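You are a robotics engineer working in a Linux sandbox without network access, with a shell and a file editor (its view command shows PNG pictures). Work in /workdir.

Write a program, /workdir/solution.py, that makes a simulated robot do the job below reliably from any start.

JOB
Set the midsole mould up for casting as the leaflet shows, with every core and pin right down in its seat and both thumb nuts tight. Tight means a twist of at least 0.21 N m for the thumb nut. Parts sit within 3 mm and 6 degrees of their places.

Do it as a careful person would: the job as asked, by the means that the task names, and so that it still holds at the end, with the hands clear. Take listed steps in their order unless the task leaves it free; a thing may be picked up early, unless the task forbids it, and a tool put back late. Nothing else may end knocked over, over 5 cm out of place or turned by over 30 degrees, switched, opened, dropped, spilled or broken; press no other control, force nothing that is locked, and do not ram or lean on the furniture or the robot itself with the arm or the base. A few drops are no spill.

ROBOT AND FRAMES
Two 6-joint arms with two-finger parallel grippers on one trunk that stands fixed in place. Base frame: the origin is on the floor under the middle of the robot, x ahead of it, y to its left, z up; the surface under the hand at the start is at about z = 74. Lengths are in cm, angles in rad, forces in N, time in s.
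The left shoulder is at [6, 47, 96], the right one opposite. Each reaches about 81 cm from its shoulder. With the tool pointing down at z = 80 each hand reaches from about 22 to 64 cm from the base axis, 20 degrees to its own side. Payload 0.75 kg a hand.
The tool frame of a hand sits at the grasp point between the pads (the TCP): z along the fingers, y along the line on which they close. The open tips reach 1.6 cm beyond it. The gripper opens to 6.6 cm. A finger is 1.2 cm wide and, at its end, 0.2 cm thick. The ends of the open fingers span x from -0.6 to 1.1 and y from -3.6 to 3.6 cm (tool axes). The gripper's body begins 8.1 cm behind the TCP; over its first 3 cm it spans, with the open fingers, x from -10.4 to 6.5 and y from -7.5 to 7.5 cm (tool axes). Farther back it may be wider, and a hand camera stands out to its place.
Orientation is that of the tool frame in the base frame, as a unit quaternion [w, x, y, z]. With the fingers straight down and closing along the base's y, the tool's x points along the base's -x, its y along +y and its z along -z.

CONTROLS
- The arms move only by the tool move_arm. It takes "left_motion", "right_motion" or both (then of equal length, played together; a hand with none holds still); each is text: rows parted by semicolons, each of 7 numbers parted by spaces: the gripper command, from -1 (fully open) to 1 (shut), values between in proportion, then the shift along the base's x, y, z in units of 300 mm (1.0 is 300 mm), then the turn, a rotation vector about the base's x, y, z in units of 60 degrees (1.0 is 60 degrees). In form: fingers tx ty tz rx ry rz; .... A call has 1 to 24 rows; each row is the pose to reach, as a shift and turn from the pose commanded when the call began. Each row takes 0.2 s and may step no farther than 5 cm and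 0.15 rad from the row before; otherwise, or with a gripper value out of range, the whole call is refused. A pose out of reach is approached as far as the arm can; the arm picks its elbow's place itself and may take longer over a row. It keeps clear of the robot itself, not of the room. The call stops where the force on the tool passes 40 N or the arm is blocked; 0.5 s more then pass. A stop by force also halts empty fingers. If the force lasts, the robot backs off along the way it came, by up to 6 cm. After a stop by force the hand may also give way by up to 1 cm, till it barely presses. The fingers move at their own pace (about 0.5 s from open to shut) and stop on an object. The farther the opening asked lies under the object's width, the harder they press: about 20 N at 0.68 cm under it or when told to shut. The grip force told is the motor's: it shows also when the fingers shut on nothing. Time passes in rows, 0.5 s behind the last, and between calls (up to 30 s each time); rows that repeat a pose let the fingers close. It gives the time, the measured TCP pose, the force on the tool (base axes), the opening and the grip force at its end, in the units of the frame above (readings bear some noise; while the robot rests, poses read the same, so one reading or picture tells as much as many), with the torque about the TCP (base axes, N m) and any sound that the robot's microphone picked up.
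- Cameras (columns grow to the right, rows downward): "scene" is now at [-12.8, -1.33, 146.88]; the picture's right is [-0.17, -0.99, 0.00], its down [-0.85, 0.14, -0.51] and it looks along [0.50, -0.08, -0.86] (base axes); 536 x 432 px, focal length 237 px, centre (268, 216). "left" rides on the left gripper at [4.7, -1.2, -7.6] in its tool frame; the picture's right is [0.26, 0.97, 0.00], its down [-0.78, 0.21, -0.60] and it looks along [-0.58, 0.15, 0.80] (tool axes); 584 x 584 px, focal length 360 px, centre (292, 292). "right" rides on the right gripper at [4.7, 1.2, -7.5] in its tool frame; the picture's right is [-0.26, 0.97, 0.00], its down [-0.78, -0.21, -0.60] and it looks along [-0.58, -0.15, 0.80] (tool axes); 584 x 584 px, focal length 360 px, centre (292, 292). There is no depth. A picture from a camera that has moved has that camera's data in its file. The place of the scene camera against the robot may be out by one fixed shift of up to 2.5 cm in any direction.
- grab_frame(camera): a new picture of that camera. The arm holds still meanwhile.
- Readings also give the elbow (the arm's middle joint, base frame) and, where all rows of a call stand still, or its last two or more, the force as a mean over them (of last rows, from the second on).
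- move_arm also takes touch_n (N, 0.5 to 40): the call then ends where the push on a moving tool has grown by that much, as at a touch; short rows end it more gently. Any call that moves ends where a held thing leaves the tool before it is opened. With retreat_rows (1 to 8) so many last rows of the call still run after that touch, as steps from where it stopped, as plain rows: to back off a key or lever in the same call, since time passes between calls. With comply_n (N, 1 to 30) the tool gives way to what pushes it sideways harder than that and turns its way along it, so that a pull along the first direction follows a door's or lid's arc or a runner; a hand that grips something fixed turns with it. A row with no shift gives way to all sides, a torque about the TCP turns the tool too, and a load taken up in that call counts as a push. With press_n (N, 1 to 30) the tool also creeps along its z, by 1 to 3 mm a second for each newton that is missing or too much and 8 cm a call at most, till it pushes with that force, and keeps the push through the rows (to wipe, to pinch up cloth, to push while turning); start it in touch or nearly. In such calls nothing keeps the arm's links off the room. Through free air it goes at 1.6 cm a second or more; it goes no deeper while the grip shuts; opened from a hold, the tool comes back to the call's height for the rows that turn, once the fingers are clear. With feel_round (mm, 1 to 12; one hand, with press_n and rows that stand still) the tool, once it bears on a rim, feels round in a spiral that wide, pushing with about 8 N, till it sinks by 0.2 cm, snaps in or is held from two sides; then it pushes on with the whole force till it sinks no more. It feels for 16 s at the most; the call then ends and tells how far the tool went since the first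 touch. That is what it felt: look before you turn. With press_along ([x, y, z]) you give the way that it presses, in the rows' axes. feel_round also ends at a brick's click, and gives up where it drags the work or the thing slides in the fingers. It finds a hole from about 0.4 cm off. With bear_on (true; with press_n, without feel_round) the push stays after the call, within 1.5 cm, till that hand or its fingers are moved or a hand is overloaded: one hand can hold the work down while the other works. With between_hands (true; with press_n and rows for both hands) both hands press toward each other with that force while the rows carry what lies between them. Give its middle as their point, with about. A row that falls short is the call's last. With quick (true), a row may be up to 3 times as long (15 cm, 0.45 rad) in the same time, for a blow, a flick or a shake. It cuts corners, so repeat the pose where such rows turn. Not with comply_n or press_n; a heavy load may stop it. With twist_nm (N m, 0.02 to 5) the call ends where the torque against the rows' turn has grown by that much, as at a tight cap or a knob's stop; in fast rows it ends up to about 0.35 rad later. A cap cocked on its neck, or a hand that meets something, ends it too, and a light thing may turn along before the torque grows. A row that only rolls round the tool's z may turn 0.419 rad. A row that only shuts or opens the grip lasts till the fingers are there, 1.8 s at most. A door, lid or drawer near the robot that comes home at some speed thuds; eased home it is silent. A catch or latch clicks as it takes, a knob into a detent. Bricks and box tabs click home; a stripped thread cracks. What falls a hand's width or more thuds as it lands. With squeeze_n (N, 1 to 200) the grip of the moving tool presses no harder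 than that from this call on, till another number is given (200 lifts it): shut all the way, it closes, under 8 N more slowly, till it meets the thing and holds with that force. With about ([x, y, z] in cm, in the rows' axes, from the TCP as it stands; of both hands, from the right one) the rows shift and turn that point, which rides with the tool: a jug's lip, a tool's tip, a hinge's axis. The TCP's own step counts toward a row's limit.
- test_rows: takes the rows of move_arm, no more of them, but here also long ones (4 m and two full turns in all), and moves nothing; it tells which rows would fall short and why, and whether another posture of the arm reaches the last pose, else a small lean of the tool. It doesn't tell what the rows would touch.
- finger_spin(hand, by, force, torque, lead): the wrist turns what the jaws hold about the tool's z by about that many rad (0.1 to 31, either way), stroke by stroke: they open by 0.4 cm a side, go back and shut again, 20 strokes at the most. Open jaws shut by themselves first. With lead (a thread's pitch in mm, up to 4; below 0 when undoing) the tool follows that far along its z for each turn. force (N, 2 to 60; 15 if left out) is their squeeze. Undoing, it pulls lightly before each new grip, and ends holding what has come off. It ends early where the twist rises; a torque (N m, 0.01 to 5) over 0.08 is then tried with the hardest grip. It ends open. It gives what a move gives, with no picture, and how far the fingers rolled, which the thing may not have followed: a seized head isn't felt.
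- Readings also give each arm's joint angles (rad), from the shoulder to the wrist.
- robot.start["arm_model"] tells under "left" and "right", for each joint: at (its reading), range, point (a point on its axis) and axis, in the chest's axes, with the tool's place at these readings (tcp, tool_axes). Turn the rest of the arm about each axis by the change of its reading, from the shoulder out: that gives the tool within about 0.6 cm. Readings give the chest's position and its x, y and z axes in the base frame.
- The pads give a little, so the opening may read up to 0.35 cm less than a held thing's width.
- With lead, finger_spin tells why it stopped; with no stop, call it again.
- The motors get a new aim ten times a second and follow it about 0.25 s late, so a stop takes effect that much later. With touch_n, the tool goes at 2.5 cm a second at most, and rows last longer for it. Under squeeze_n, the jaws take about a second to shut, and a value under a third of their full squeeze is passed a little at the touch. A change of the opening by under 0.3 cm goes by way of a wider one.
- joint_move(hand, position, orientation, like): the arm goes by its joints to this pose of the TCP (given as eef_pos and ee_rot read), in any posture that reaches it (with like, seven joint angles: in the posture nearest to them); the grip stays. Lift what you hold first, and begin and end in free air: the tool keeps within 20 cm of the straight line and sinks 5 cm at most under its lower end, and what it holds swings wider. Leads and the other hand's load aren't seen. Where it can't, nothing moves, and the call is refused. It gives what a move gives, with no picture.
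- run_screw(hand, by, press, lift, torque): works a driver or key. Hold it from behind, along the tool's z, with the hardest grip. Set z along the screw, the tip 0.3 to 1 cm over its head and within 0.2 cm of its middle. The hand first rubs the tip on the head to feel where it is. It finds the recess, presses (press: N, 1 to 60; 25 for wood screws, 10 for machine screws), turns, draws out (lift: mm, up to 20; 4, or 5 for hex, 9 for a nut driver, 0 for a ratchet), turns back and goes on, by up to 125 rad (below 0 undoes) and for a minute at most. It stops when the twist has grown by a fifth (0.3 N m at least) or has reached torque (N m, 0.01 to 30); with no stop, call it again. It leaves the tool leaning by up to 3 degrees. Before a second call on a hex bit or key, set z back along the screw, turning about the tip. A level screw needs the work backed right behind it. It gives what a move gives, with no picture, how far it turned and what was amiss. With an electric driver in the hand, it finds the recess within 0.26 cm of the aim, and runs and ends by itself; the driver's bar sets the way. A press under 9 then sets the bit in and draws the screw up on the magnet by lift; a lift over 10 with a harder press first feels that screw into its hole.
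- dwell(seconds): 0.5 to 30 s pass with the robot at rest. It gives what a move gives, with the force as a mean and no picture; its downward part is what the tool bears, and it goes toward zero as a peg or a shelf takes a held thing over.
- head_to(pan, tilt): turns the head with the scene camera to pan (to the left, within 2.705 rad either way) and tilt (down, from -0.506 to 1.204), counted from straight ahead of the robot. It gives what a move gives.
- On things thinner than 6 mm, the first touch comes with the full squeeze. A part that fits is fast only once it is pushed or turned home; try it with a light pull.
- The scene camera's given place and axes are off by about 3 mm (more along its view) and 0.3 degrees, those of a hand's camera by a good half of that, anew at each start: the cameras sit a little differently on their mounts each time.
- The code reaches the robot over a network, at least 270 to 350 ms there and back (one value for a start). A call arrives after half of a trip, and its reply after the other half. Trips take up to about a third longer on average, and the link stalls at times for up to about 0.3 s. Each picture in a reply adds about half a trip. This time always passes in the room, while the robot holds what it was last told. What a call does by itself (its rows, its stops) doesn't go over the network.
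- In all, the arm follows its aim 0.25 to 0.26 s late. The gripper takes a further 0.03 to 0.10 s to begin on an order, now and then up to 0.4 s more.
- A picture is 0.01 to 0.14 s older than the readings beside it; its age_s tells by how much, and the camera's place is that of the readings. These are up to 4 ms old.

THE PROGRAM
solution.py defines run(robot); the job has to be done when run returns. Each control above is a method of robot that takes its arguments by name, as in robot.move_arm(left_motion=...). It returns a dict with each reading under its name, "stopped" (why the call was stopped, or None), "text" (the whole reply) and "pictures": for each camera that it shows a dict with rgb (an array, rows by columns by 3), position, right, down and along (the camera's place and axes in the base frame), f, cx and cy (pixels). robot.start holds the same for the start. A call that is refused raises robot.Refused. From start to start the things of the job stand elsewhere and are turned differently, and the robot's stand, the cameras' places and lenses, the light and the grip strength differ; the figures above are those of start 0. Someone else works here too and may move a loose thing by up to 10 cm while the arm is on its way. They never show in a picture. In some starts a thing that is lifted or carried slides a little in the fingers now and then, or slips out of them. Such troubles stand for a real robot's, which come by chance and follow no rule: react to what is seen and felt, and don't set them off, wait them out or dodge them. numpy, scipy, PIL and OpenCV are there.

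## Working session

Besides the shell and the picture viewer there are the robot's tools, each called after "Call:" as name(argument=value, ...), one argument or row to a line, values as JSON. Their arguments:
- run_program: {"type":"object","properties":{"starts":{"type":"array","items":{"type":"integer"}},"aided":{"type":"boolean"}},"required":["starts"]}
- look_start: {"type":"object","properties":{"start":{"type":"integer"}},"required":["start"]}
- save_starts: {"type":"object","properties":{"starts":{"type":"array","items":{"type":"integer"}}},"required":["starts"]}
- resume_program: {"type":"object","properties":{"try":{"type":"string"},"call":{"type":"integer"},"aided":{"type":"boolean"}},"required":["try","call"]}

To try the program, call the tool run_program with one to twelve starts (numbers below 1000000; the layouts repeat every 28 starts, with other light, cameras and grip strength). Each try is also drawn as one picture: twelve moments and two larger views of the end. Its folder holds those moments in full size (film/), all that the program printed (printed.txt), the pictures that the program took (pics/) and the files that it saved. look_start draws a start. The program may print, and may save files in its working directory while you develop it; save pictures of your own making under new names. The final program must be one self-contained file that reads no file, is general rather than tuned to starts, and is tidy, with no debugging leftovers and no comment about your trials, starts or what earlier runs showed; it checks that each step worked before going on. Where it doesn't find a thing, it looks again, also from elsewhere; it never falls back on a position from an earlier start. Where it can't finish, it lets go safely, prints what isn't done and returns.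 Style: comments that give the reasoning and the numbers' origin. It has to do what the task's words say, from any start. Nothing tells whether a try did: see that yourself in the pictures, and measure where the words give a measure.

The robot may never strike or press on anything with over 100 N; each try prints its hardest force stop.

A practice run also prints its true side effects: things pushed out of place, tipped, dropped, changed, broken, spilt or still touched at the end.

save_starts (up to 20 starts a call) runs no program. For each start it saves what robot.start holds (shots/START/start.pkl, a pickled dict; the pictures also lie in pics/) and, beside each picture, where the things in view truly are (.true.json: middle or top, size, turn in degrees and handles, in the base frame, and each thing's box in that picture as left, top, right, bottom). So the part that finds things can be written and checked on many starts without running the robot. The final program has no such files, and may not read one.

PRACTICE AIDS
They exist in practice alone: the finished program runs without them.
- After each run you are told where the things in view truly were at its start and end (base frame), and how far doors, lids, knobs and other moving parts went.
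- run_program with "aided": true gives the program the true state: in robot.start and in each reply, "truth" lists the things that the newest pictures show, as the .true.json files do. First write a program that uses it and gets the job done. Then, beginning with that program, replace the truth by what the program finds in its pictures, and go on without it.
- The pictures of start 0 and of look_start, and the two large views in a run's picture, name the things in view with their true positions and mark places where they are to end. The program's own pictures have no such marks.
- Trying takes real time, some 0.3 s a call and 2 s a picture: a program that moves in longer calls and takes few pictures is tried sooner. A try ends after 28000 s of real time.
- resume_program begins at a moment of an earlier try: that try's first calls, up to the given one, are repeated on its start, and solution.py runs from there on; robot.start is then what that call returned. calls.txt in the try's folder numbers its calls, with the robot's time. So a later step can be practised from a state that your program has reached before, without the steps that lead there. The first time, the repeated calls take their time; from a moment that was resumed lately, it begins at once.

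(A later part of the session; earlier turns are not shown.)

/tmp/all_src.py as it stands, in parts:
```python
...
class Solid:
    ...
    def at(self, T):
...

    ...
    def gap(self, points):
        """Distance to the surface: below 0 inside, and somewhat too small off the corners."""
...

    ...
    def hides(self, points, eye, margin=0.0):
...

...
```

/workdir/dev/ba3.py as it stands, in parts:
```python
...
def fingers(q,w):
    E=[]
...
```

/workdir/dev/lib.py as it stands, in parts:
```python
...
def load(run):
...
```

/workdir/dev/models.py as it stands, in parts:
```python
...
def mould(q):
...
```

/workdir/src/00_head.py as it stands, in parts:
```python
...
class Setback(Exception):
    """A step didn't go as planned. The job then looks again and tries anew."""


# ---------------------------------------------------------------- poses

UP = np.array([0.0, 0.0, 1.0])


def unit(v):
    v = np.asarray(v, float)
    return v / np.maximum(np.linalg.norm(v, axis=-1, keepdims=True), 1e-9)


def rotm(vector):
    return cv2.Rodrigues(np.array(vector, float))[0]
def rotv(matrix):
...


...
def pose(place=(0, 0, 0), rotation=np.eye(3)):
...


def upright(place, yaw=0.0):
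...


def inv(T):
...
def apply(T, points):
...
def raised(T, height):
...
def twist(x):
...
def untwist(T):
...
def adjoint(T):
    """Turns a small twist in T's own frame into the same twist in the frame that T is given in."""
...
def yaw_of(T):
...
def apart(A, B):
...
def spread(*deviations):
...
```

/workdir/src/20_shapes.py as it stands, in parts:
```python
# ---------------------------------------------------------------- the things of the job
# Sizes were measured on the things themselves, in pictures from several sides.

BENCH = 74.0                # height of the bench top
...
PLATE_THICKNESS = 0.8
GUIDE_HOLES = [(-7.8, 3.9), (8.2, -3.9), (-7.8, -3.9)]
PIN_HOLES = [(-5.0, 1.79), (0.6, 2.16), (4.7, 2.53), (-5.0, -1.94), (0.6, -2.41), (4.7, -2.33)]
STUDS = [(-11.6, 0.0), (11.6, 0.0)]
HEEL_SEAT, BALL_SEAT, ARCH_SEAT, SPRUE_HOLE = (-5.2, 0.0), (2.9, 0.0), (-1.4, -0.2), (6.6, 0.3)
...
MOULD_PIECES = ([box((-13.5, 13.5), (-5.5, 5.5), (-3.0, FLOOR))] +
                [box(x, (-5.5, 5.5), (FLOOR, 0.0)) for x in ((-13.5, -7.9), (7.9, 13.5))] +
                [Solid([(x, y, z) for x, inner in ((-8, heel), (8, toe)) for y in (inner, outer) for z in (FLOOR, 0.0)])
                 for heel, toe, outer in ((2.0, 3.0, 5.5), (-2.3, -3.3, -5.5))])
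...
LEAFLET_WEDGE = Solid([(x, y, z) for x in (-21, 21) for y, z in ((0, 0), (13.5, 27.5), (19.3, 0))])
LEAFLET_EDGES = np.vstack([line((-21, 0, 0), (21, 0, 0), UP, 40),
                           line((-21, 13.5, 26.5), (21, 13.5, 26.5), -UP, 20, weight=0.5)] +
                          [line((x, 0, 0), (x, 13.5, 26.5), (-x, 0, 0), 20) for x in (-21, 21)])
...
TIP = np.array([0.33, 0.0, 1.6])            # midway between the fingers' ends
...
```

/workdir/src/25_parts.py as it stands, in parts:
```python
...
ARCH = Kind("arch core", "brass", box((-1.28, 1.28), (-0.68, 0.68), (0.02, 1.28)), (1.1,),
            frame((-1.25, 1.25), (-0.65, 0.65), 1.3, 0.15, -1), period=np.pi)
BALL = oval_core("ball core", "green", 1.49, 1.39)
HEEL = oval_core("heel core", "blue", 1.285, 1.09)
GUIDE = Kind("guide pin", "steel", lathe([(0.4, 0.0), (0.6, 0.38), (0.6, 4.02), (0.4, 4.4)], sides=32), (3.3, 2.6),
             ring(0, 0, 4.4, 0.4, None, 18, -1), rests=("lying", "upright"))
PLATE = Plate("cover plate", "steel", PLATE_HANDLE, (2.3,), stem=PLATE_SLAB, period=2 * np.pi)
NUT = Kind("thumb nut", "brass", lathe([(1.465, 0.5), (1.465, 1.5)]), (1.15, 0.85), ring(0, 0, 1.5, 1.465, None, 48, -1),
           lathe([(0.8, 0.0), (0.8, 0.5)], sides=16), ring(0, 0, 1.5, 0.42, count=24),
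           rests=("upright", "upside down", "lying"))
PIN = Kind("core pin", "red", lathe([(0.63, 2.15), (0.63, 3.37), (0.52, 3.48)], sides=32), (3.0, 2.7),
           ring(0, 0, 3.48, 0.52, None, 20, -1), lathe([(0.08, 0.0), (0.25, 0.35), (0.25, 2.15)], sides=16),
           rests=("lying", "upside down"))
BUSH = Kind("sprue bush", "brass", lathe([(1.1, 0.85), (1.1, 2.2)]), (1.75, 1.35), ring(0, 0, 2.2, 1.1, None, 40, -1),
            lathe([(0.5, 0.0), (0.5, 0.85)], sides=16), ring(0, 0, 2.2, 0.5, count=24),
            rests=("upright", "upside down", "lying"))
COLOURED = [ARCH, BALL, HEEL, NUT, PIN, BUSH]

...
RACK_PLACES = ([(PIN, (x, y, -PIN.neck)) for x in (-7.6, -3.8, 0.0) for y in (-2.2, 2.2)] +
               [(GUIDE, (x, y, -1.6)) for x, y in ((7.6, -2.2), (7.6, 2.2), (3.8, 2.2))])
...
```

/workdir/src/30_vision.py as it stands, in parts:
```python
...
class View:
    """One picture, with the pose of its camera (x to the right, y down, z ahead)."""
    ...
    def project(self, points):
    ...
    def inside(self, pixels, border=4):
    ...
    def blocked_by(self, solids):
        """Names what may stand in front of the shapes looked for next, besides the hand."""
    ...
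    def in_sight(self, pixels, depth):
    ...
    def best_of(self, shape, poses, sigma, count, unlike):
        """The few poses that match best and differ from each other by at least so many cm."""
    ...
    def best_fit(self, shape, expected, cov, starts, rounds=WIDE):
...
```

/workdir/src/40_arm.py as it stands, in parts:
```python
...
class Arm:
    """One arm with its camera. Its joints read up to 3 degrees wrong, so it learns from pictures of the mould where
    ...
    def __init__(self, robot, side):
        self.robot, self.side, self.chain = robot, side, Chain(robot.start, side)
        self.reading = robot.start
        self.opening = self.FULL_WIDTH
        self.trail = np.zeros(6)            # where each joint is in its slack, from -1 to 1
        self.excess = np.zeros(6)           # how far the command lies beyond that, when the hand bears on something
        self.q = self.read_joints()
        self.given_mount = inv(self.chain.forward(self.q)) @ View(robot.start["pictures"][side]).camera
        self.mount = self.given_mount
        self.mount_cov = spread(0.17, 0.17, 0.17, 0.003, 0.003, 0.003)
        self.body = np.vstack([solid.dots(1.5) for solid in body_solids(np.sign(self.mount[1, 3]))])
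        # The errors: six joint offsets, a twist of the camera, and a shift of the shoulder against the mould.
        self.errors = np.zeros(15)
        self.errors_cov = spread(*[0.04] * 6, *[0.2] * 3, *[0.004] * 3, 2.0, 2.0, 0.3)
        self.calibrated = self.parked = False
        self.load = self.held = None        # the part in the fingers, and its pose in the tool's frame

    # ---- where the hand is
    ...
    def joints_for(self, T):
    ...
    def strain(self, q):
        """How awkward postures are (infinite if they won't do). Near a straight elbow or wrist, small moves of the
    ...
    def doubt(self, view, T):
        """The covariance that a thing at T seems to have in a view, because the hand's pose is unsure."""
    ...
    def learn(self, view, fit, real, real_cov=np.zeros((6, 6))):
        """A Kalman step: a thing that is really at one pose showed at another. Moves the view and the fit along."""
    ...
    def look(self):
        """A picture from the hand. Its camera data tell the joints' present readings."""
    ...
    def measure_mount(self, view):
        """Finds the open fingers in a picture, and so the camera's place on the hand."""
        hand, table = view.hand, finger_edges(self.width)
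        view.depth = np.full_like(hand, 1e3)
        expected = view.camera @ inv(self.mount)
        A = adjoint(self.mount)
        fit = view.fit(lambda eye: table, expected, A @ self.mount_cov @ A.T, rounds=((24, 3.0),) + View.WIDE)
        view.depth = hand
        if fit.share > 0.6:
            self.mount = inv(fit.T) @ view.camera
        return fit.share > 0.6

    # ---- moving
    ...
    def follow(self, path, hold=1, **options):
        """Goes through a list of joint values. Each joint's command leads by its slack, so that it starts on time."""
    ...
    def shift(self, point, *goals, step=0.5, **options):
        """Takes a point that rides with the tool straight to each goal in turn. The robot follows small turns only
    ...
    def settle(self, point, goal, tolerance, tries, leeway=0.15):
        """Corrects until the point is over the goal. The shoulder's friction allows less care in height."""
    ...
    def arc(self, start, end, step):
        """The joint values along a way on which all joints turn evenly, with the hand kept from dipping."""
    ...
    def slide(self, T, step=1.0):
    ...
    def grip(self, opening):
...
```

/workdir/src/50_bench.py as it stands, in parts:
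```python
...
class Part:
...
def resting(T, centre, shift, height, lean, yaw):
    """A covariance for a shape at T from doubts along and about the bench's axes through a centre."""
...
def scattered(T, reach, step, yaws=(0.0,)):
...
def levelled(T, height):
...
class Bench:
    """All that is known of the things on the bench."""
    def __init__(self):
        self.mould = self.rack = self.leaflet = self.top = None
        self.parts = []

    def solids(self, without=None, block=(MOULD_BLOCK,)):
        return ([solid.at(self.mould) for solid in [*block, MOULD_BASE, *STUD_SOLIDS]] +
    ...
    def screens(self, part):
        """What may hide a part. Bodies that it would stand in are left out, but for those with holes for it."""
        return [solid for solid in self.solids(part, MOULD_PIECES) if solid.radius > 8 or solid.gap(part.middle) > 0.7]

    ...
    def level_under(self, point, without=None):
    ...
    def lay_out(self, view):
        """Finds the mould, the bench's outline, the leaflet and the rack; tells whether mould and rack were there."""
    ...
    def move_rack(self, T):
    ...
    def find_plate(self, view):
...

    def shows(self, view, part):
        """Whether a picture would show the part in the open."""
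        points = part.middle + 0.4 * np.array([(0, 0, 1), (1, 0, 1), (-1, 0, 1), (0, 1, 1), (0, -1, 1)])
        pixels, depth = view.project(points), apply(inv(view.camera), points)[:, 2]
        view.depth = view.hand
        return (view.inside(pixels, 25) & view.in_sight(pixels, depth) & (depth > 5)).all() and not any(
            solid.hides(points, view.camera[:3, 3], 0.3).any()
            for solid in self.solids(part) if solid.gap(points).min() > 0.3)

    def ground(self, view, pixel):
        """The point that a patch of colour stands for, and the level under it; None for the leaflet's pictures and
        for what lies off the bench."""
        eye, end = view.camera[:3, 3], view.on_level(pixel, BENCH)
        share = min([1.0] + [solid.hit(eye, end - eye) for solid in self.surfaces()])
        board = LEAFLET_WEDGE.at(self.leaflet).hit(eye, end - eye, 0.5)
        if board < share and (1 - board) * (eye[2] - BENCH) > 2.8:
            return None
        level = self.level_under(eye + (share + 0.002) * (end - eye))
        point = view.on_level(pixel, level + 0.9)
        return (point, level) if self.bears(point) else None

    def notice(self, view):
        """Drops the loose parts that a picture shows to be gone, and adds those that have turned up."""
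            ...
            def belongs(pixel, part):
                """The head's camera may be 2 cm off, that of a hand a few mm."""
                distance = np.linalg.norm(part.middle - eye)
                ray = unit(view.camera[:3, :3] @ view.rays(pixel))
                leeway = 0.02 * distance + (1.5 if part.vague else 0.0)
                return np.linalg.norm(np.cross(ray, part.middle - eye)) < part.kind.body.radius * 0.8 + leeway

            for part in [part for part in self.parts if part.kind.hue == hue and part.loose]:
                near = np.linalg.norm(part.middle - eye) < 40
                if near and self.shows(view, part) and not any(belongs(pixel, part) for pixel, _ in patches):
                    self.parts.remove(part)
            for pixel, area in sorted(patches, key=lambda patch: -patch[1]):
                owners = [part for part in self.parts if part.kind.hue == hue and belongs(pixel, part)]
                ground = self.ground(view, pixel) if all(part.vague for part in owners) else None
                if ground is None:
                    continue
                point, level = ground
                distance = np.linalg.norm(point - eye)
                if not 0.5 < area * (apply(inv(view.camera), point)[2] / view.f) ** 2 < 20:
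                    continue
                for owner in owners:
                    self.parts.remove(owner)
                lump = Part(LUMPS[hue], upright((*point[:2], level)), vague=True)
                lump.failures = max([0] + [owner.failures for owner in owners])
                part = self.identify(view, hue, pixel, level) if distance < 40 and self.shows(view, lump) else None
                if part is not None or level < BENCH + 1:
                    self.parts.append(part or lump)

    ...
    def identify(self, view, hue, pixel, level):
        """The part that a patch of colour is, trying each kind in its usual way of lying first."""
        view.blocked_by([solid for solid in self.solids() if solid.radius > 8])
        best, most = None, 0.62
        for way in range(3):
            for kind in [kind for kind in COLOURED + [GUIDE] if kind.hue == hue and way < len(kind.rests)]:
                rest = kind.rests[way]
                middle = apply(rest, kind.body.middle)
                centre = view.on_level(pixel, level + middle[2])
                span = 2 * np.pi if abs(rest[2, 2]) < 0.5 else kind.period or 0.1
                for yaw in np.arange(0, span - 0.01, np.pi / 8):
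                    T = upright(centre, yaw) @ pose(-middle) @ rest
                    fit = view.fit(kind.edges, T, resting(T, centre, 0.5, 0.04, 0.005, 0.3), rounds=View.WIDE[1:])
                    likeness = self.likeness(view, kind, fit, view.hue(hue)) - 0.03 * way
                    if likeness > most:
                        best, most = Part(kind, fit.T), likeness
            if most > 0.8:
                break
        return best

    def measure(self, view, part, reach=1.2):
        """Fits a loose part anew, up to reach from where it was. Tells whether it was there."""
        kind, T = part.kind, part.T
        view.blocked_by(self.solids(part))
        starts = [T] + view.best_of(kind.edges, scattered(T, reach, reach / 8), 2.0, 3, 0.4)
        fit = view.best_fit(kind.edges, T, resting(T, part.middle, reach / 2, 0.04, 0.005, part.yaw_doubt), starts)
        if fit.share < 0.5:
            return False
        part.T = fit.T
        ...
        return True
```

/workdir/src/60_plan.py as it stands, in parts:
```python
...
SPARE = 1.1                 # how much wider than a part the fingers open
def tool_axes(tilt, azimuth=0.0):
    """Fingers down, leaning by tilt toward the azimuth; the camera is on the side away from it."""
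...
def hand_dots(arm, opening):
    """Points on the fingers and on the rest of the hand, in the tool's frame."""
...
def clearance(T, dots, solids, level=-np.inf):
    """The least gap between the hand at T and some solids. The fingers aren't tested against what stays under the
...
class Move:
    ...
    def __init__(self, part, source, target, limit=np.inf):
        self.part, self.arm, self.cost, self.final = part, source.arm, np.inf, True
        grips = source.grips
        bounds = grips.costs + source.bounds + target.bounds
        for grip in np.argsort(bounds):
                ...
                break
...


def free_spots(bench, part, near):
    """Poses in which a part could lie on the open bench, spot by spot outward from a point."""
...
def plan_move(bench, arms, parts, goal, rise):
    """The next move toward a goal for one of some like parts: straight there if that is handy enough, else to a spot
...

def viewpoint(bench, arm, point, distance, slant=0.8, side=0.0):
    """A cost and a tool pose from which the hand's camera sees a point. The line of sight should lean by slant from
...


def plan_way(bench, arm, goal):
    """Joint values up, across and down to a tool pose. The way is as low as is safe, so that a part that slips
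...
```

View /workdir/view/a.png

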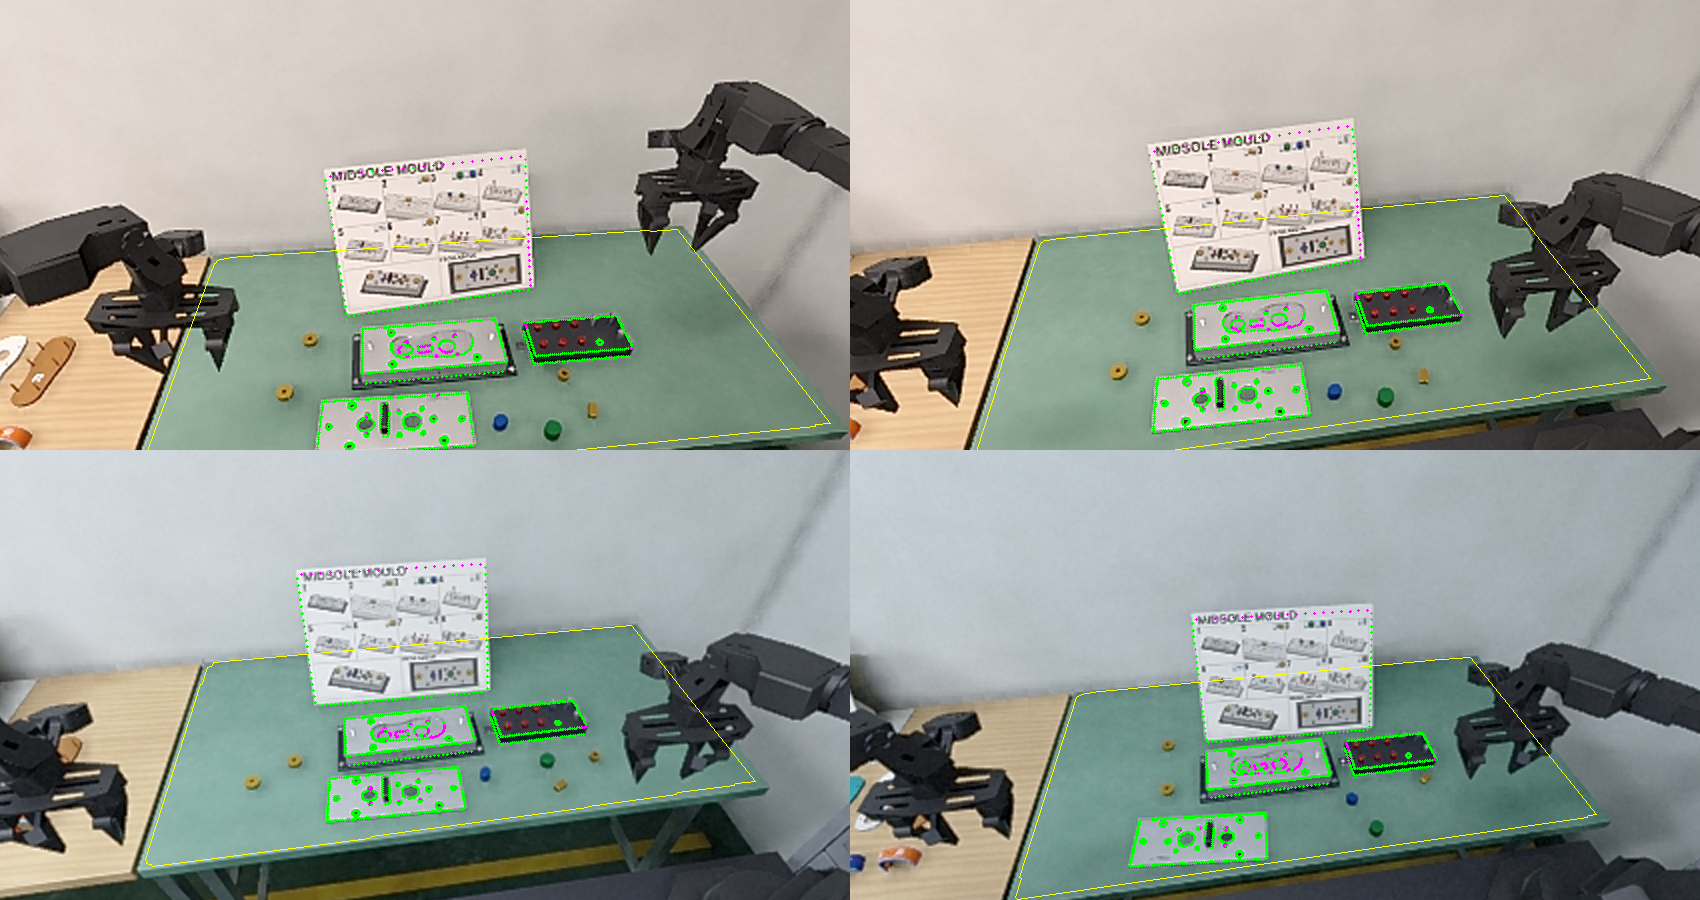

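```bash
cd /workdir; sed -i 's/13.5, 26.5)/13.5, 27.5)/g' src/20_shapes.py; python3 - <<'E'
p='src/50_bench.py'; s=open(p).read()
a=s.index('    def shows(self'); b=s.index('    def ground(')
s=s[:a]+'''    def shows(self, view, points, without=None):
        """Which of these points a picture shows in the open."""
        pixels, depth = view.project(points), apply(inv(view.camera), points)[:, 2]
        view.depth = view.hand
        shown = view.inside(pixels, 25) & view.in_sight(pixels, depth) & (depth > 5)
        for solid in self.solids(without):
            shown &= ~solid.hides(points, view.camera[:3, 3], 0.3) | (solid.gap(points) < 0.3)
        return shown

    def shows_part(self, view, part):
        crown = 0.4 * np.array([(0, 0, 1), (1, 0, 1), (-1, 0, 1), (0, 1, 1), (0, -1, 1)])
        return apart(view.camera, part.T) < 40 and self.shows(view, part.middle + crown, part).all()

'''+s[b:]
s=s.replace('''                near = np.linalg.norm(part.middle - eye) < 40
                if near and self.shows(view, part) and not any(belongs(pixel, part) for pixel, _ in patches):''','''                if self.shows_part(view, part) and not any(belongs(pixel, part) for pixel, _ in patches):''')
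s=s.replace('''                distance = np.linalg.norm(point - eye)
                if not 0.5''','''                if not 0.5''')
s=s.replace("if distance < 40 and self.shows(view, lump) else None","if self.shows_part(view, lump) else None")
s=s.replace("view.blocked_by([solid for solid in self.solids() if solid.radius > 8])","view.blocked_by([solid for solid in self.solids(block=MOULD_PIECES) if solid.radius > 5])")
s=s.replace("if solid.radius > 8 or solid.gap(part.middle) > 0.7]","if solid.radius > 5 or solid.gap(part.middle) > 0.7]")
a=s.index('    def measure(self')
s=s[:a]+'''    def measure(self, view, part, doubt, reach=1.2):
        """Fits a loose part anew, up to reach from where it was. Tells whether it was there."""
        kind, T = part.kind, part.T
        view.blocked_by(self.screens(part))
        starts = [T] + view.best_of(kind.edges, scattered(T, reach, reach / 8), 2.0, 3, 0.4)
        fit = view.best_fit(kind.edges, T, doubt + resting(T, part.middle, reach / 2, 0.04, 0.005, part.yaw_doubt), starts)
        if fit.share < 0.5:
            return False
        part.T, part.vague = fit.T, False
        part.yaw_doubt = np.sqrt(fit.T[2, :3] @ fit.cov[3:, 3:] @ fit.T[2, :3] + 0.01 ** 2)
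        return True
'''
open(p,'w').write(s)
E
cat > src/70_hands.py <<'E'


# ---------------------------------------------------------------- handling

class Hands:
    """What the two hands can do at the bench. One works at a time; the other waits by its shoulder."""

    def __init__(self, robot):
        self.robot, self.bench = robot, Bench()
        self.arms = [Arm(robot, "right"), Arm(robot, "left")]
        self.arm = self.arms[0]
        self.landmark = mould_edges         # the plate's edges take over once it is on
        self.seen = np.eye(4)               # how the mould was off its known pose in the last picture

    # ---- getting about

    def go(self, T):
        self.arm.parked = False
        self.arm.follow(plan_way(self.bench, self.arm, T), 2)
        self.arm.check_load()

    def park(self, arm):
        """Beside the bench, the hand hides nothing from the head and is out of the other's way."""
        if not arm.parked:
            shoulder = arm.chain.shoulder
            T = pose(shoulder + (21, -3 * np.sign(shoulder[1]), 3), tool_axes(0))
            arm.follow(arm.arc(arm.tool, T, 3.5) if self.bench.rack is None else plan_way(self.bench, arm, T), 2)
            arm.parked = True

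    def use(self, arm):
        for other in self.arms:
            if other is not arm:
                self.park(other)
        self.arm = arm
        if not arm.calibrated:
            self.calibrate()

    def view_of(self, point, distance, slant=0.8, side=0.0):
        """Looks at a point with whichever hand does so more easily; None if neither can."""
        choices = [(*viewpoint(self.bench, arm, point, distance, slant, side), arm) for arm in self.arms]
        cost, T, arm = min(choices, key=lambda choice: choice[0] + 1.5 * (choice[2] is not self.arm))
        if T is None:
            return None
        if not arm.calibrated:
            self.use(arm)
            return self.view_of(point, distance, slant, side)
        self.use(arm)
        self.go(T)
        return self.sight()

    # ---- seeing

    def overview(self, pan=-0.15, tilt=0.8):
        for arm in self.arms:
            self.park(arm)
        self.robot.head_to(pan=pan, tilt=tilt)
        return View(self.robot.grab_frame(camera="scene")["pictures"]["scene"])

    def calibrate(self):
        """Three pictures of the mould, in unlike postures, tell the joints' errors."""
        arm, bench = self.arm, self.bench
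        inward, good = -np.sign(arm.chain.shoulder[1]), 0
        arm.opening = arm.FULL_WIDTH
        for distance, slant, side in ((26, 0.7, 0.0), (18, 0.9, 0.6), (18, 1.1, -0.6), (22, 0.5, -0.3), (22, 1.0, 0.3)):
            T = viewpoint(bench, arm, bench.mould[:3, 3], distance, slant, side * inward)[1]
            if T is None:
                continue
            self.go(T)
            view = arm.look()
            if not arm.mounted:
                arm.measure_mount(view)
            view.blocked_by(self.clutter())
            # From the head, the mould's two ends are hard to tell apart.
            unsure = not good and not any(other.calibrated for other in self.arms)
            poses = [bench.mould, bench.mould @ upright((0, 0, 0), np.pi)][:1 + unsure]
            fit, T = max(((view.find(self.landmark, T, arm.doubt(view, T), 0.03 if good else 0.14), T) for T in poses),
                         key=lambda pair: pair[0].count)
            if fit.share > 0.55 and fit.count > 60:
                bench.mould, good = T, good + 1
                arm.learn(view, fit, T)
            if good >= 3 and arm.mounted:
                arm.calibrated = True
                return
        raise Setback(f"the {arm.side} camera can't make out the mould")

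    def clutter(self):
        """The parts that may hide the edges of the mould and the rack."""
        covered = self.landmark is not mould_edges
        return [hull for part in self.bench.parts if not (part.kind is PLATE and covered) for hull in part.hulls]

    def sight(self):
        """A picture from the hand. The mould and the rack are bolted down, so they also tell where the hand is."""
        arm, bench = self.arm, self.bench
        view = arm.look()
        if arm.load is not None:
            arm.load.T = arm.tool @ arm.held
        view.blocked_by(self.clutter())
        fit = view.fit(self.landmark, bench.mould, arm.doubt(view, bench.mould))
        self.seen = np.eye(4)
        if fit.share > 0.55 and fit.count > 25:
            arm.learn(view, fit, bench.mould)
            self.seen = fit.T @ inv(bench.mould)
        elif apart(view.camera, bench.rack) < 35 and bench.rack_known:
            loose = spread(0.15, 0.15, 0.03, 0.001, 0.001, 0.003)
            fit = view.fit(rack_edges, bench.rack, arm.doubt(view, bench.rack) + loose)
            if fit.share > 0.55 and fit.count > 25:
                arm.learn(view, fit, bench.rack, loose)
                bench.move_rack(levelled(fit.T, bench.rack[2, 3]))
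        if arm.load is not None:
            self.see_load(view)
        return view

    def see_rack(self):
        bench = self.bench
        for slant, side in ((0.8, 0.0), (0.6, 0.6), (1.0, -0.6)):
            view = self.view_of(bench.rack[:3, 3], 22, slant, side)
            if view is not None:
                view.blocked_by([])
                loose = spread(1, 1, 0.03, 0.001, 0.001, 0.03)
                fit = view.find(rack_edges, bench.rack, self.arm.doubt(view, bench.rack) + loose, 0.1)
                if fit.share > 0.55 and fit.count > 40:
                    self.arm.learn(view, fit, bench.rack, loose)
                    bench.move_rack(levelled(fit.T, bench.rack[2, 3]))
                    bench.rack_known = True
                    bench.notice(view)
                    return
        raise Setback("the rack can't be made out")

    def see_load(self, view):
        """Finds the part in the fingers. Where it was gripped is known better than one picture can tell, so that
        is given up only if the part has clearly slid."""
        arm, kind = self.arm, self.arm.load.kind
        view.blocked_by([solid for solid in self.bench.solids(arm.load, MOULD_PIECES) if solid.radius > 5])
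        tool, A = view.camera @ inv(arm.mount), adjoint(inv(arm.gripped) @ pose(TIP - 0.4 * UP))
        expected = tool @ arm.gripped
        fit = view.fit(kind.edges, expected, A @ spread(0.08, 0.05, 0.08, 0.01, 0.015, 0.02) @ A.T, rounds=View.WIDE[1:])
        steps = np.arange(-0.9, 0.91, 0.15)
        pivot = pose(TIP - 0.4 * UP)
        poses = [tool @ pose((x, 0, z)) @ pivot @ twist((0, 0, 0, 0, lean, 0)) @ inv(pivot) @ arm.gripped
                 for x in steps for z in steps for lean in (-0.3, -0.15, 0, 0.15, 0.3)]
        slid = view.best_fit(kind.edges, expected, A @ spread(0.4, 0.06, 0.4, 0.015, 0.12, 0.03) @ A.T,
                             [expected] + view.best_of(kind.edges, poses, 2.0, 3, 0.3))
        if slid.count > 1.12 * fit.count + 2:
            fit, arm.gripped = slid, inv(tool) @ slid.T
        if fit.share < 0.35:
            raise Setback(f"the {kind.name} doesn't show in the fingers")
        arm.held, arm.load.T = inv(tool) @ fit.T, fit.T

    # ---- taking and leaving

    def take(self, move):
        self.use(move.arm)
        arm, bench, part, kind = self.arm, self.bench, move.part, move.part.kind
        part.T = part.T @ move.take_turn
        planned = part.T
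        rise = apply(part.T, kind.body.points)[:, 2].max() + 1.5 - apply(part.T @ move.grip, TIP)[2]
        arm.opening = move.width + SPARE
        self.go(raised(part.T @ move.grip, rise))
        for _ in range(3):
            view = self.sight()
            there = bench.measure(view, part, arm.doubt(view, part.T), 0.4 if part.racked else 1.2)
            if not there:
                bench.parts.remove(part)
            bench.notice(view)
            if not there or part not in bench.parts:
                raise Lost(planned[:3, 3], f"the {kind.name} isn't where it was")
            aim = part.T @ move.grip
            if apart(part.T, planned) > 1.0 or clearance(aim, hand_dots(arm, arm.opening), bench.solids(part), move.level) < 0:
                raise Setback(f"the {kind.name} calls for another grip")
            miss = untwist(inv(raised(aim, rise)) @ arm.tool)
            if np.linalg.norm(miss[:3]) < 1.0 and np.linalg.norm(miss[3:]) < 0.04:
                break
            arm.slide(raised(aim, rise))
        tip = apply(aim, TIP)
        arm.shift(TIP, tip + UP * (rise - 0.4), tip)
        arm.settle(TIP, tip, 0.1, 3)
        if np.linalg.norm(apply(arm.tool, TIP) - tip) > 0.45:
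            raise Setback(f"the fingers don't get down to the {kind.name}")
        arm.grip(0)
        # The pads give by about 0.15; the nut's flats and corners differ by 0.2.
        if not -0.45 < arm.width - move.width < 0.2:
            raise Setback(f"the fingers didn't close on the {kind.name}")
        held = inv(arm.tool) @ part.T
        held[1, 3] -= apply(held, kind.body.middle)[1]
        arm.load, arm.held, arm.gripped, arm.load_width = part, held, held, arm.width
        lift = max(2.0, bench.level_under(part.middle, part) + 1.5 - apply(part.T, kind.dots)[:, 2].min())
        part.loose = part.racked = False
        arm.shift(TIP, apply(arm.tool, TIP) + UP * lift)
        arm.check_load()
        self.sight()

    def let_go(self):
        """Opens the fingers and lifts them clear."""
        arm, part = self.arm, self.arm.load
        top = apply(arm.tool, TIP)[2] + 1.0
        if part is not None:
            part.T, part.loose, arm.load = arm.tool @ arm.held, True, None
            top = apply(part.T, part.kind.body.points)[:, 2].max()
        arm.grip(min(arm.width + SPARE, arm.FULL_WIDTH))
        arm.shift(TIP, np.r_[apply(arm.tool, TIP)[:2], top + 1.8])

    def hover(self, goal, height):
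        """Brings the part in the hand over a goal and turns it true. Gives the goal as the last picture shows it."""
        arm = self.arm
        for _ in range(4):
            self.sight()
            target = self.seen @ goal
            turn = rotv(target[:3, :3].T @ arm.load.T[:3, :3])
            if not arm.load.kind.period:
                target = target @ upright((0, 0, 0), turn[2])
                turn[2] = 0
            if np.linalg.norm(turn) < (0.012 if arm.load.kind is PLATE else 0.025):
                break
            arm.slide(raised(target, height) @ inv(arm.held))
        return target

    def lay(self, goal):
        arm, part = self.arm, self.arm.load
        self.go(raised(goal, 1.8) @ inv(arm.held))
        self.hover(goal, 1.8)
        arm.shift(arm.held[:3, 3], goal[:3, 3] - 0.35 * UP, step=0.25, bear=True)
        self.let_go()
        part.T = pose((*part.T[:2, 3], goal[2, 3]), goal[:3, :3])

    def insert(self, goal, depth):
        """Lowers the part in the hand into a seat so deep. A part that lands on the rim is lifted, looked at and
        tried again, each time a little to another side. The joints yield about 1 N for each mm that the command
        lies too deep, and a steel pin slides in the fingers at 8 N, so it is pushed in by stages."""
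        arm, kind = self.arm, self.arm.load.kind
        self.go(raised(goal, depth + 1.4) @ inv(arm.held))
        for attempt in range(7):
            target = self.hover(goal, depth + 1.2)[:3, 3]
            foot, aside = arm.held[:3, 3], (attempt > 1) * 0.08 * apply(upright((0, 0, 0), 2.4 * attempt), (1, 0, 0))
            above = target + aside + UP * (depth + 0.45)
            arm.shift(foot, above)
            arm.settle(foot, above, 0.04, 4, 0.25)
            for height in np.r_[np.arange(depth - 0.6, 0.1, -0.7), -0.35]:
                arm.shift(foot, target + aside * (height > depth - 0.7) + UP * height, step=0.2, bear=True)
                left = apply(arm.tool, foot)[2] - target[2]
                if left > max(height, 0) + 0.22:
                    arm.shift(foot, target + UP * (height - 0.2), step=0.2, bear=True)
                    left = apply(arm.tool, foot)[2] - target[2]
                if left > max(height, 0) + 0.22:
                    break
            else:
                return
            arm.shift(foot, target + UP * (depth + 1.0))
            arm.check_load()
        raise Setback(f"the {kind.name} doesn't go in")
E
cat > src/80_job.py <<'E'


# ---------------------------------------------------------------- the job

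class Seat:
    """A place in the mould: the height of the part's foot there, and how far it has to go in."""

    def __init__(self, kind, place, height, depth):
        self.kind, self.offset, self.depth = kind, pose((*place, height)), depth
        self.part = None


def leaflet_steps():
    top = PLATE_THICKNESS
    return [[Seat(ARCH, ARCH_SEAT, -1.3, 0.5)],
            [Seat(BALL, BALL_SEAT, -1.2, 0.4)],
            [Seat(HEEL, HEEL_SEAT, -1.2, 0.4)],
            [Seat(GUIDE, place, -1.8, 1.8) for place in GUIDE_HOLES],
            [Seat(PLATE, (0, 0), 0.0, 2.6)],
            [Seat(NUT, place, top + THREAD, 0.43) for place in STUDS],
            [Seat(PIN, place, top - PIN.neck, PIN.neck) for place in PIN_HOLES],
            [Seat(BUSH, SPRUE_HOLE, top - BUSH.neck, BUSH.neck)]]


class Job(Hands):
    def __init__(self, robot):
        super().__init__(robot)
        self.steps = leaflet_steps()
        self.last_seen = None

    # ---- finding

    def survey(self):
        bench = self.bench
        for pan, tilt in ((-0.15, 0.8), (0.15, 0.7), (-0.45, 0.9), (0.5, 0.8)):
            view = self.overview(pan, tilt)
            if bench.lay_out(view):
                break
        else:
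            raise Setback("the mould and the rack aren't to be seen")
        bench.find_plate(view)
        bench.notice(view)
        self.use(min(self.arms, key=lambda arm: np.linalg.norm(bench.rack[:3, 3] - arm.chain.shoulder)))
        self.see_rack()

    def at_hand(self, kind):
        return [part for part in self.bench.parts if part.kind is kind and part.loose and not part.vague]

    def inspect(self, kind):
        """Has a close look at what might be such a part, until one is."""
        bench = self.bench
        for _ in range(8):
            vague = [part for part in bench.parts if part.vague and part.kind.hue == kind.hue and part.failures < 3 and
                     (part.kind is PLATE) == (kind is PLATE)]
            if self.at_hand(kind) or not vague:
                break
            part = min(vague, key=lambda part: np.linalg.norm(part.middle - self.arm.chain.shoulder) + 10 * part.failures)
            slant, side = ((0.8, 0.0), (0.4, 0.5), (0.7, -0.7))[part.failures]
            part.failures += 1
            view = self.view_of(part.middle, 22 if kind is PLATE else 17, slant, side)
            if view is not None and kind is PLATE:
                view.blocked_by(bench.screens(part))
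                poses = [part.T, part.T @ upright((0, 0, 0), np.pi)]
                fit = max((view.find(PLATE.edges, T, self.arm.doubt(view, T) + resting(T, T[:3, 3], 1.5, 0.04, 0.003, 0.1),
                                     0.12) for T in poses), key=lambda fit: fit.count)
                if fit.share > 0.6:
                    part.T, part.vague, part.failures = fit.T, False, 0
            elif view is not None:
                bench.notice(view)
        return self.at_hand(kind)

    def sweep(self, kind, points, near):
        """Looks at these points with the hands' cameras, the nearest first, until such a part turns up."""
        while len(points) and not self.inspect(kind):
            point = points[np.linalg.norm(points - near, axis=1).argmin()]
            view = self.view_of(point, 21, 0.4)
            done = np.linalg.norm(points - point, axis=1) < (6 if view is None else 2)
            if view is not None:
                self.bench.notice(view)
                done |= self.bench.shows(view, points) & (np.linalg.norm(points - view.camera[:3, 3], axis=1) < 32)
            points = points[~done]
        return self.inspect(kind)

    def find(self, kind):
        """The loose parts of a kind. Where none is known, it looks where one was last seen, then from the head,
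        then where the head can't see, and then everywhere."""
        bench = self.bench
        if self.inspect(kind):
            return self.at_hand(kind)
        near = bench.mould[:3, 3] if self.last_seen is None else self.last_seen
        points = np.array([(x, y, bench.level_under(np.array([x, y, 0.0])) + 1.0)
                           for x, y in View.GRID[::8, ::8][bench.top[::8, ::8]]])
        points = points[LEAFLET_WEDGE.at(bench.leaflet).gap(points) > 0]
        if self.last_seen is not None and kind is not PLATE:
            if self.sweep(kind, points[np.linalg.norm((points - near)[:, :2], axis=1) < 8], near):
                return self.at_hand(kind)
        view = self.overview()
        bench.notice(view)
        if kind is PLATE:
            bench.find_plate(view)
        elif not self.sweep(kind, points[~bench.shows(view, points)], near):
            self.sweep(kind, points, near)
        if not self.inspect(kind):
            raise Missing(f"no {kind.name} is to be found")
        return self.at_hand(kind)

    def study(self, part):
        """An oval's turn shows well only at a slant, and from two sides."""
        for side in (0.7, -0.7, 0.0):
            if part.yaw_doubt < 0.018:
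                break
            view = self.view_of(part.middle, 14, 0.95, side)
            if view is not None and not self.bench.measure(view, part, self.arm.doubt(view, part.T)):
                self.bench.parts.remove(part)
                self.bench.notice(view)
                raise Lost(part.middle, f"the {part.kind.name} isn't where it was")

    # ---- one seat

    def sits(self, view, seat, part):
        """Whether a picture shows a part right down in its seat. The part's pose is brought up to date."""
        kind, T = seat.kind, self.seen @ self.bench.mould @ seat.offset
        T = T @ upright((0, 0, 0), yaw_of(inv(T) @ part.T))
        view.blocked_by(self.bench.screens(part))
        starts = [raised(T, height) for height in np.arange(0, seat.depth + 0.1, 0.3)]
        fit = view.best_fit(kind.edges, T, resting(T, T[:3, 3], 0.05, 0.5, 0.01, 0.1), starts)
        part.T = inv(self.seen) @ fit.T
        return fit.share > 0.5 and fit.T[2, 3] - T[2, 3] < 0.18

    def fill(self, seat):
        bench, kind = self.bench, seat.kind
        parts = self.find(kind)
        if kind in (BALL, HEEL):
            self.study(parts[0])
        move = plan_move(bench, self.arms, parts, bench.mould @ seat.offset, seat.depth + 1.4)
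        if move is None:
            raise Missing(f"the {kind.name} can't be gripped where it lies")
        part = move.part
        part.failures += 1
        self.take(move)
        part.failures -= 1
        if not move.final:
            return self.lay(move.goal)
        if kind is PLATE:
            self.go(raised(pose(-9 * unit((bench.mould[:3, 3] - part.T[:3, 3]) * (1, 1, 0))) @ move.goal, 5) @ inv(self.arm.held))
            self.sight()
        self.insert(move.goal, seat.depth)
        if kind is NUT:
            self.screw(seat)
        else:
            self.let_go()
        if not self.sits(self.sight(), seat, part):
            raise Setback(f"the {kind.name} isn't down in its seat")
        part.loose, seat.part, self.last_seen = False, part, None
        if kind is PLATE:
            self.landmark = PLATE.edges

    def recover(self):
        arm = self.arm
        if arm.load is not None and arm.width < arm.load_width - 0.5:
            self.last_seen = apply(arm.tool, TIP)
            self.bench.parts.remove(arm.load)
            arm.load = None
        if arm.load is None:
            return self.let_go()
        arm.shift(TIP, apply(arm.tool, TIP) + 2.5 * UP)
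        self.lay(plan_aside(self.bench, arm))

    def work(self):
        self.survey()
        for seats in self.steps:
            # The hand leans over what is nearer to it, so far seats come first.
            for seat in sorted(seats, key=lambda seat: -apart(self.bench.mould @ seat.offset, pose(self.arm.chain.shoulder))):
                for _ in range(8):
                    try:
                        self.fill(seat)
                    except Missing:
                        raise
                    except (Setback, self.robot.Refused) as setback:
                        print(setback)
                        if isinstance(setback, Lost):
                            self.last_seen = setback.place
                        self.recover()
                    if seat.part is not None:
                        break
                else:
                    raise Missing(f"the {seat.kind.name} couldn't be seated")


def run(robot):
    job = Job(robot)
    try:
        job.work()
    except (Setback, robot.Refused) as setback:
        print("Not done:", setback)
    for arm in job.arms:
        job.park(arm)
E
python3 - <<'E'
p='/workdir/src/00_head.py'; s=open(p).read()
s=s.replace('''tries anew."""
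''','''tries anew."""


class Lost(Setback):
    """A part is no longer at the place where it was."""

    def __init__(self, place, message):
        super().__init__(message)
        self.place = place


class Missing(Setback):
    """Trying anew wouldn't help."""
''',1)
open(p,'w').write(s)
p='/workdir/src/40_arm.py'; s=open(p).read()
s=s.replace("self.calibrated = self.parked = False","self.calibrated = self.mounted = self.parked = False")
s=s.replace('''        self.load = self.held = None        # the part in the fingers, and its pose in the tool's frame
''','''        self.load = self.load_width = None  # the part in the fingers
        self.gripped = self.held = None     # its pose in the tool's frame: as it was gripped, and as it was last seen
''')
s=s.replace('''            self.mount = inv(fit.T) @ view.camera
        return fit.share > 0.6
''','''            self.mount, self.mounted = inv(fit.T) @ view.camera, True
''')
s+='''
    def check_load(self):
        if self.load is not None and self.width < self.load_width - 0.5:
            raise Setback(f"the {self.load.kind.name} has slipped out")
'''
open(p,'w').write(s)
p='/workdir/src/50_bench.py'; s=open(p).read()
s=s.replace('''        self.parts = []

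''','''        self.rack_known = False     # from near by
        self.parts = []

''',1)
open(p,'w').write(s)
p='/workdir/src/60_plan.py'; s=open(p).read()
s=s.replace('''self.cost, self.final = part, source.arm, np.inf, True
''','''self.cost, self.final = part, source.arm, np.inf, True
        self.level = source.level
''')
s=s.replace('''def viewpoint(''','''def plan_aside(bench, arm):
    """Where the part in the hand can be put down on the bench, with the grip that it has."""
    part, dots = arm.load, hand_dots(arm, arm.width + SPARE)
    for poses in free_spots(bench, part, arm.chain.shoulder[:2] * (1, 0.55) + (30, 0)):
        poses = (np.array(poses)[:, None] @ part.kind.turns).reshape(-1, 4, 4)
        tools = poses @ inv(arm.held)
        costs = arm.strain(arm.joints_for(tools)) + 3 * (1 + tools[:, 2, 2])
        for k in np.argsort(costs)[:np.isfinite(costs).sum()]:
            if apply(tools[k], dots[0])[:, 2].min() > BENCH and clearance(tools[k], dots, bench.solids(part)) > 0.5:
                return poses[k]
    raise Missing(f"there is no room to put the {part.kind.name} down")


def viewpoint(''')
open(p,'w').write(s)
p='/workdir/src/25_parts.py'; s=open(p).read()
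s=s.replace('''COLOURED =''','''THREAD = 0.77               # how high a nut stands over the plate when it is just set on its stud
PITCH = 0.125
COLOURED =''')
open(p,'w').write(s)
E
cat > dev/p1.py <<'E'
exec(open('/workdir/dev/lib.py').read())
import time
class R: pass
KINDS={k.name:k for k in COLOURED+[GUIDE,PLATE]}
def mock(n):
    r=R(); r.start=pickle.load(open(f'/workdir/shots/{n}/start.pkl','rb')); job=Job(r); B=job.bench
    things={}
    for f in glob.glob(f'/workdir/shots/{n}/pics/*.true.json'):
        for t in json.load(open(f))['things']: things[(t['name'],tuple(t['centre']))]=t
    things=list(things.values()); gp=np.array([t['centre'] for t in things if t['name']=='guide pin'])
    B.mould=upright([gp[:,0].max()-2.7,gp[:,1].min()+36.6,77.8],-np.pi/2); B.rack=B.mould@pose((29,.5,-1.4)); B.leaflet=upright((B.mould[0,3]+11.5,-12,74),-np.pi/2)
    G=View.GRID; B.top=(G[...,0]>B.mould[0,3]-22)&(G[...,0]<B.mould[0,3]+40)&(G[...,1]>-68)&(G[...,1]<42)
    B.parts=[Part(k,B.rack@pose(p),racked=True) for k,p in RACK_PLACES]
    for t in things:
        if t['name'] in KINDS and 'pin' not in t['name']: B.parts.append(Part(KINDS[t['name']],upright((*t['centre'][:2],74),np.radians(t['yaw']))))
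    for a in job.arms: a.calibrated=True
    return job
def desc(arm,T):
    q=arm.joints_for(T); return 'tilt%5.2f az%5.2f st%4.1f'%(-np.arcsin(T[2,0]),np.arctan2(-T[0,1],T[1,1]),arm.strain(q))
if __name__=='__main__':
  for n in map(int,sys.argv[1:]):
    job=mock(n); B=job.bench; print('start',n,B.mould[:3,3])
    for seats in job.steps:
        for seat in sorted(seats,key=lambda s:-apart(B.mould@s.offset,pose(job.arms[0].chain.shoulder))):
            for k in range(3):
                parts=job.at_hand(seat.kind)
                if not parts: print('  none',seat.kind.name); break
                t=time.time(); m=plan_move(B,job.arms,parts,B.mould@seat.offset,seat.depth+1.4)
                if m is None: print('  FAIL',seat.kind.name,seat.offset[:2,3],'%.1fs'%(time.time()-t)); break
                print('  %-11s'%seat.kind.name,'%5.1f%5.1f'%tuple(seat.offset[:2,3]),m.arm.side[0],'cost %.1f'%m.cost,'|',desc(m.arm,m.part.T@m.take_turn@m.grip),'|',desc(m.arm,m.goal@m.grip),'tip',apply(m.grip,TIP).round(1),'' if m.final else 'RELAY %s'%m.goal[:2,3],'%.1fs'%(time.time()-t))
                m.part.T=m.goal; m.part.racked=False
                if m.final:
                    m.part.loose=False
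                    if seat.kind is NUT: m.part.T=raised(m.goal,-THREAD)
                    break
E
python3 dev/p1.py 0 11 2>&1 | tail -50
```

```text
start 0 [48.5 -7.  77.8]
  arch core    -1.4 -0.2 r cost 2.1 | tilt 0.26 az 2.81 st 0.6 | tilt 0.26 az 1.57 st 0.1 tip [0.  0.  1.1]  0.2s
  ball core     2.9  0.0 r cost 0.7 | tilt 0.17 az-0.59 st 0.3 | tilt 0.17 az 1.57 st 0.1 tip [0.1 0.  1. ]  0.1s
  heel core    -5.2  0.0 r cost 1.0 | tilt 0.35 az 1.83 st 0.3 | tilt 0.35 az 1.57 st 0.3 tip [0.2 0.  1. ]  1.1s
  guide pin    -7.8  3.9 r cost 0.9 | tilt 0.52 az-0.79 st 0.4 | tilt 0.52 az 0.79 st 0.0 tip [0.4 0.  2.6]  1.3s
  guide pin    -7.8 -3.9 r cost 0.1 | tilt 0.26 az 0.39 st 0.1 | tilt 0.26 az 0.98 st 0.0 tip [0.2 0.  2.5]  0.9s
  guide pin     8.2 -3.9 r cost 0.1 | tilt 0.17 az-0.00 st 0.0 | tilt 0.17 az 0.79 st 0.0 tip [0.1 0.  2.5]  0.5s
  cover plate   0.0  0.0 r cost 1.3 | tilt 0.26 az-0.03 st 0.2 | tilt 0.26 az-0.00 st 0.1 tip [-1.8  0.1  1.8]  0.1s
  thumb nut   -11.6  0.0 l cost 0.2 | tilt 0.26 az-0.60 st 0.0 | tilt 0.26 az-0.79 st 0.0 tip [0.1 0.  0.7]  0.2s
  thumb nut    11.6  0.0 l cost 0.2 | tilt 0.17 az-0.58 st 0.0 | tilt 0.17 az-0.98 st 0.0 tip [0.1 0.  0.7] RELAY [33. -3.] 0.4s
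  thumb nut    11.6  0.0 r cost 0.2 | tilt 0.26 az 0.98 st 0.0 | tilt 0.26 az 0.59 st 0.0 tip [0.1 0.  0.7]  0.1s
  core pin     -5.0  1.8 r cost 2.9 | tilt 0.35 az-0.20 st 0.1 | tilt 0.35 az 1.37 st 0.3 tip [0. 0. 3.]  1.1s
  core pin     -5.0 -1.9 r cost 2.4 | tilt 0.26 az 0.20 st 0.0 | tilt 0.26 az 1.57 st 0.2 tip [0. 0. 3.]  1.0s
  core pin      0.6  2.2 r cost 1.4 | tilt 0.26 az-0.00 st 0.0 | tilt 0.26 az 1.37 st 0.1 tip [0.1 0.  2.8]  0.5s
  core pin      4.7  2.5 r cost 0.8 | tilt 0.17 az 0.20 st 0.0 | tilt 0.17 az-0.39 st 0.1 tip [0.  0.  2.8]  0.3s
  core pin      0.6 -2.4 r cost 1.5 | tilt 0.26 az-0.00 st 0.1 | tilt 0.26 az 1.77 st 0.1 tip [0.1 0.  2.8]  0.4s
  core pin      4.7 -2.3 r cost 0.7 | tilt 0.17 az 0.39 st 0.0 | tilt 0.17 az 0.79 st 0.0 tip [0.  0.  2.8]  0.1s
  sprue bush    6.6  0.3 r cost 1.6 | tilt 0.26 az-0.55 st 0.3 | tilt 0.26 az 1.57 st 0.1 tip [0.1 0.  1.5]  0.3s
start 11 [58.5 -7.  77.8]
  arch core    -1.4 -0.2 r cost 0.6 | tilt 0.17 az-1.10 st 0.3 | tilt 0.17 az 0.52 st 0.1 tip [0.1 0.  0.6] RELAY [ 38.97 -20.21] 0.2s
  arch core    -1.4 -0.2 r cost 4.1 | tilt 0.61 az-1.05 st 0.5 | tilt 0.61 az-0.00 st 0.5 tip [0.  0.  1.1]  0.0s
  ball core     2.9  0.0 r cost 2.1 | tilt 0.52 az 2.72 st 0.6 | tilt 0.52 az-0.00 st 0.1 tip [0.  0.2 1.1]  0.1s
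  FAIL heel core [-5.2  0. ] 0.0s
  guide pin    -7.8  3.9 r cost 1.7 | tilt 0.70 az-1.18 st 0.4 | tilt 0.70 az 1.18 st 0.3 tip [0.5 0.  2.7] RELAY [38.97 15.  ] 1.0s
  guide pin    -7.8  3.9 l cost 3.5 | tilt 0.87 az-2.75 st 0.6 | tilt 0.87 az-0.79 st 1.0 tip [0.4 0.  3. ]  0.8s
  guide pin    -7.8 -3.9 r cost 1.0 | tilt 0.61 az 1.18 st 0.4 | tilt 0.61 az 0.79 st 0.0 tip [0.5 0.  2.6]  0.4s
  guide pin     8.2 -3.9 r cost 0.0 | tilt 0.26 az-0.00 st 0.0 | tilt 0.26 az 0.59 st 0.0 tip [0.2 0.  2.5]  0.1s
  cover plate   0.0  0.0 r cost 2.5 | tilt 0.70 az-0.03 st 0.4 | tilt 0.70 az-0.00 st 0.5 tip [-1.8  0.5  1.7]  0.4s
  thumb nut   -11.6  0.0 l cost 1.1 | tilt 0.52 az-0.03 st 0.2 | tilt 0.52 az-0.59 st 0.2 tip [0.2 0.  0.7]  0.2s
  thumb nut    11.6  0.0 l cost 0.2 | tilt 0.26 az-0.38 st 0.0 | tilt 0.26 az-0.98 st 0.0 tip [0.1 0.  0.7] RELAY [38.97  0.  ] 0.4s
  thumb nut    11.6  0.0 r cost 0.2 | tilt 0.26 az 0.98 st 0.0 | tilt 0.26 az 0.59 st 0.0 tip [0.1 0.  0.7]  0.1s
  core pin     -5.0  1.8 r cost 7.2 | tilt 0.87 az 1.57 st 0.5 | tilt-0.70 az-3.14 st 0.4 tip [0. 0. 3.] RELAY [41.97  0.  ] 10.7s
  core pin     -5.0  1.8 l cost 7.7 | tilt-0.70 az-3.14 st 0.4 | tilt 0.87 az-0.59 st 0.8 tip [0. 0. 3.]  3.4s
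  core pin     -5.0 -1.9 r cost 5.3 | tilt 0.61 az-0.39 st 0.3 | tilt 0.61 az 0.20 st 0.5 tip [0.1 0.  2.8]  1.9s
  core pin      0.6  2.2 r cost 3.0 | tilt 0.61 az-0.39 st 0.3 | tilt 0.61 az 1.18 st 0.4 tip [0.1 0.  2.8]  0.3s
  core pin      4.7  2.5 r cost 2.4 | tilt 0.52 az 0.98 st 0.3 | tilt 0.52 az-0.00 st 0.2 tip [0. 0. 3.]  0.3s
  core pin      0.6 -2.4 r cost 2.5 | tilt 0.35 az 0.20 st 0.0 | tilt 0.35 az 0.79 st 0.1 tip [0. 0. 3.]  0.3s
  core pin      4.7 -2.3 r cost 0.7 | tilt 0.26 az 0.20 st 0.0 | tilt 0.26 az 0.59 st 0.0 tip [0.1 0.  2.8]  0.1s
  sprue bush    6.6  0.3 r cost 2.5 | tilt 0.52 az-1.44 st 0.5 | tilt 0.52 az 1.57 st 0.5 tip [0.1 0.  1.5]  0.1s
```

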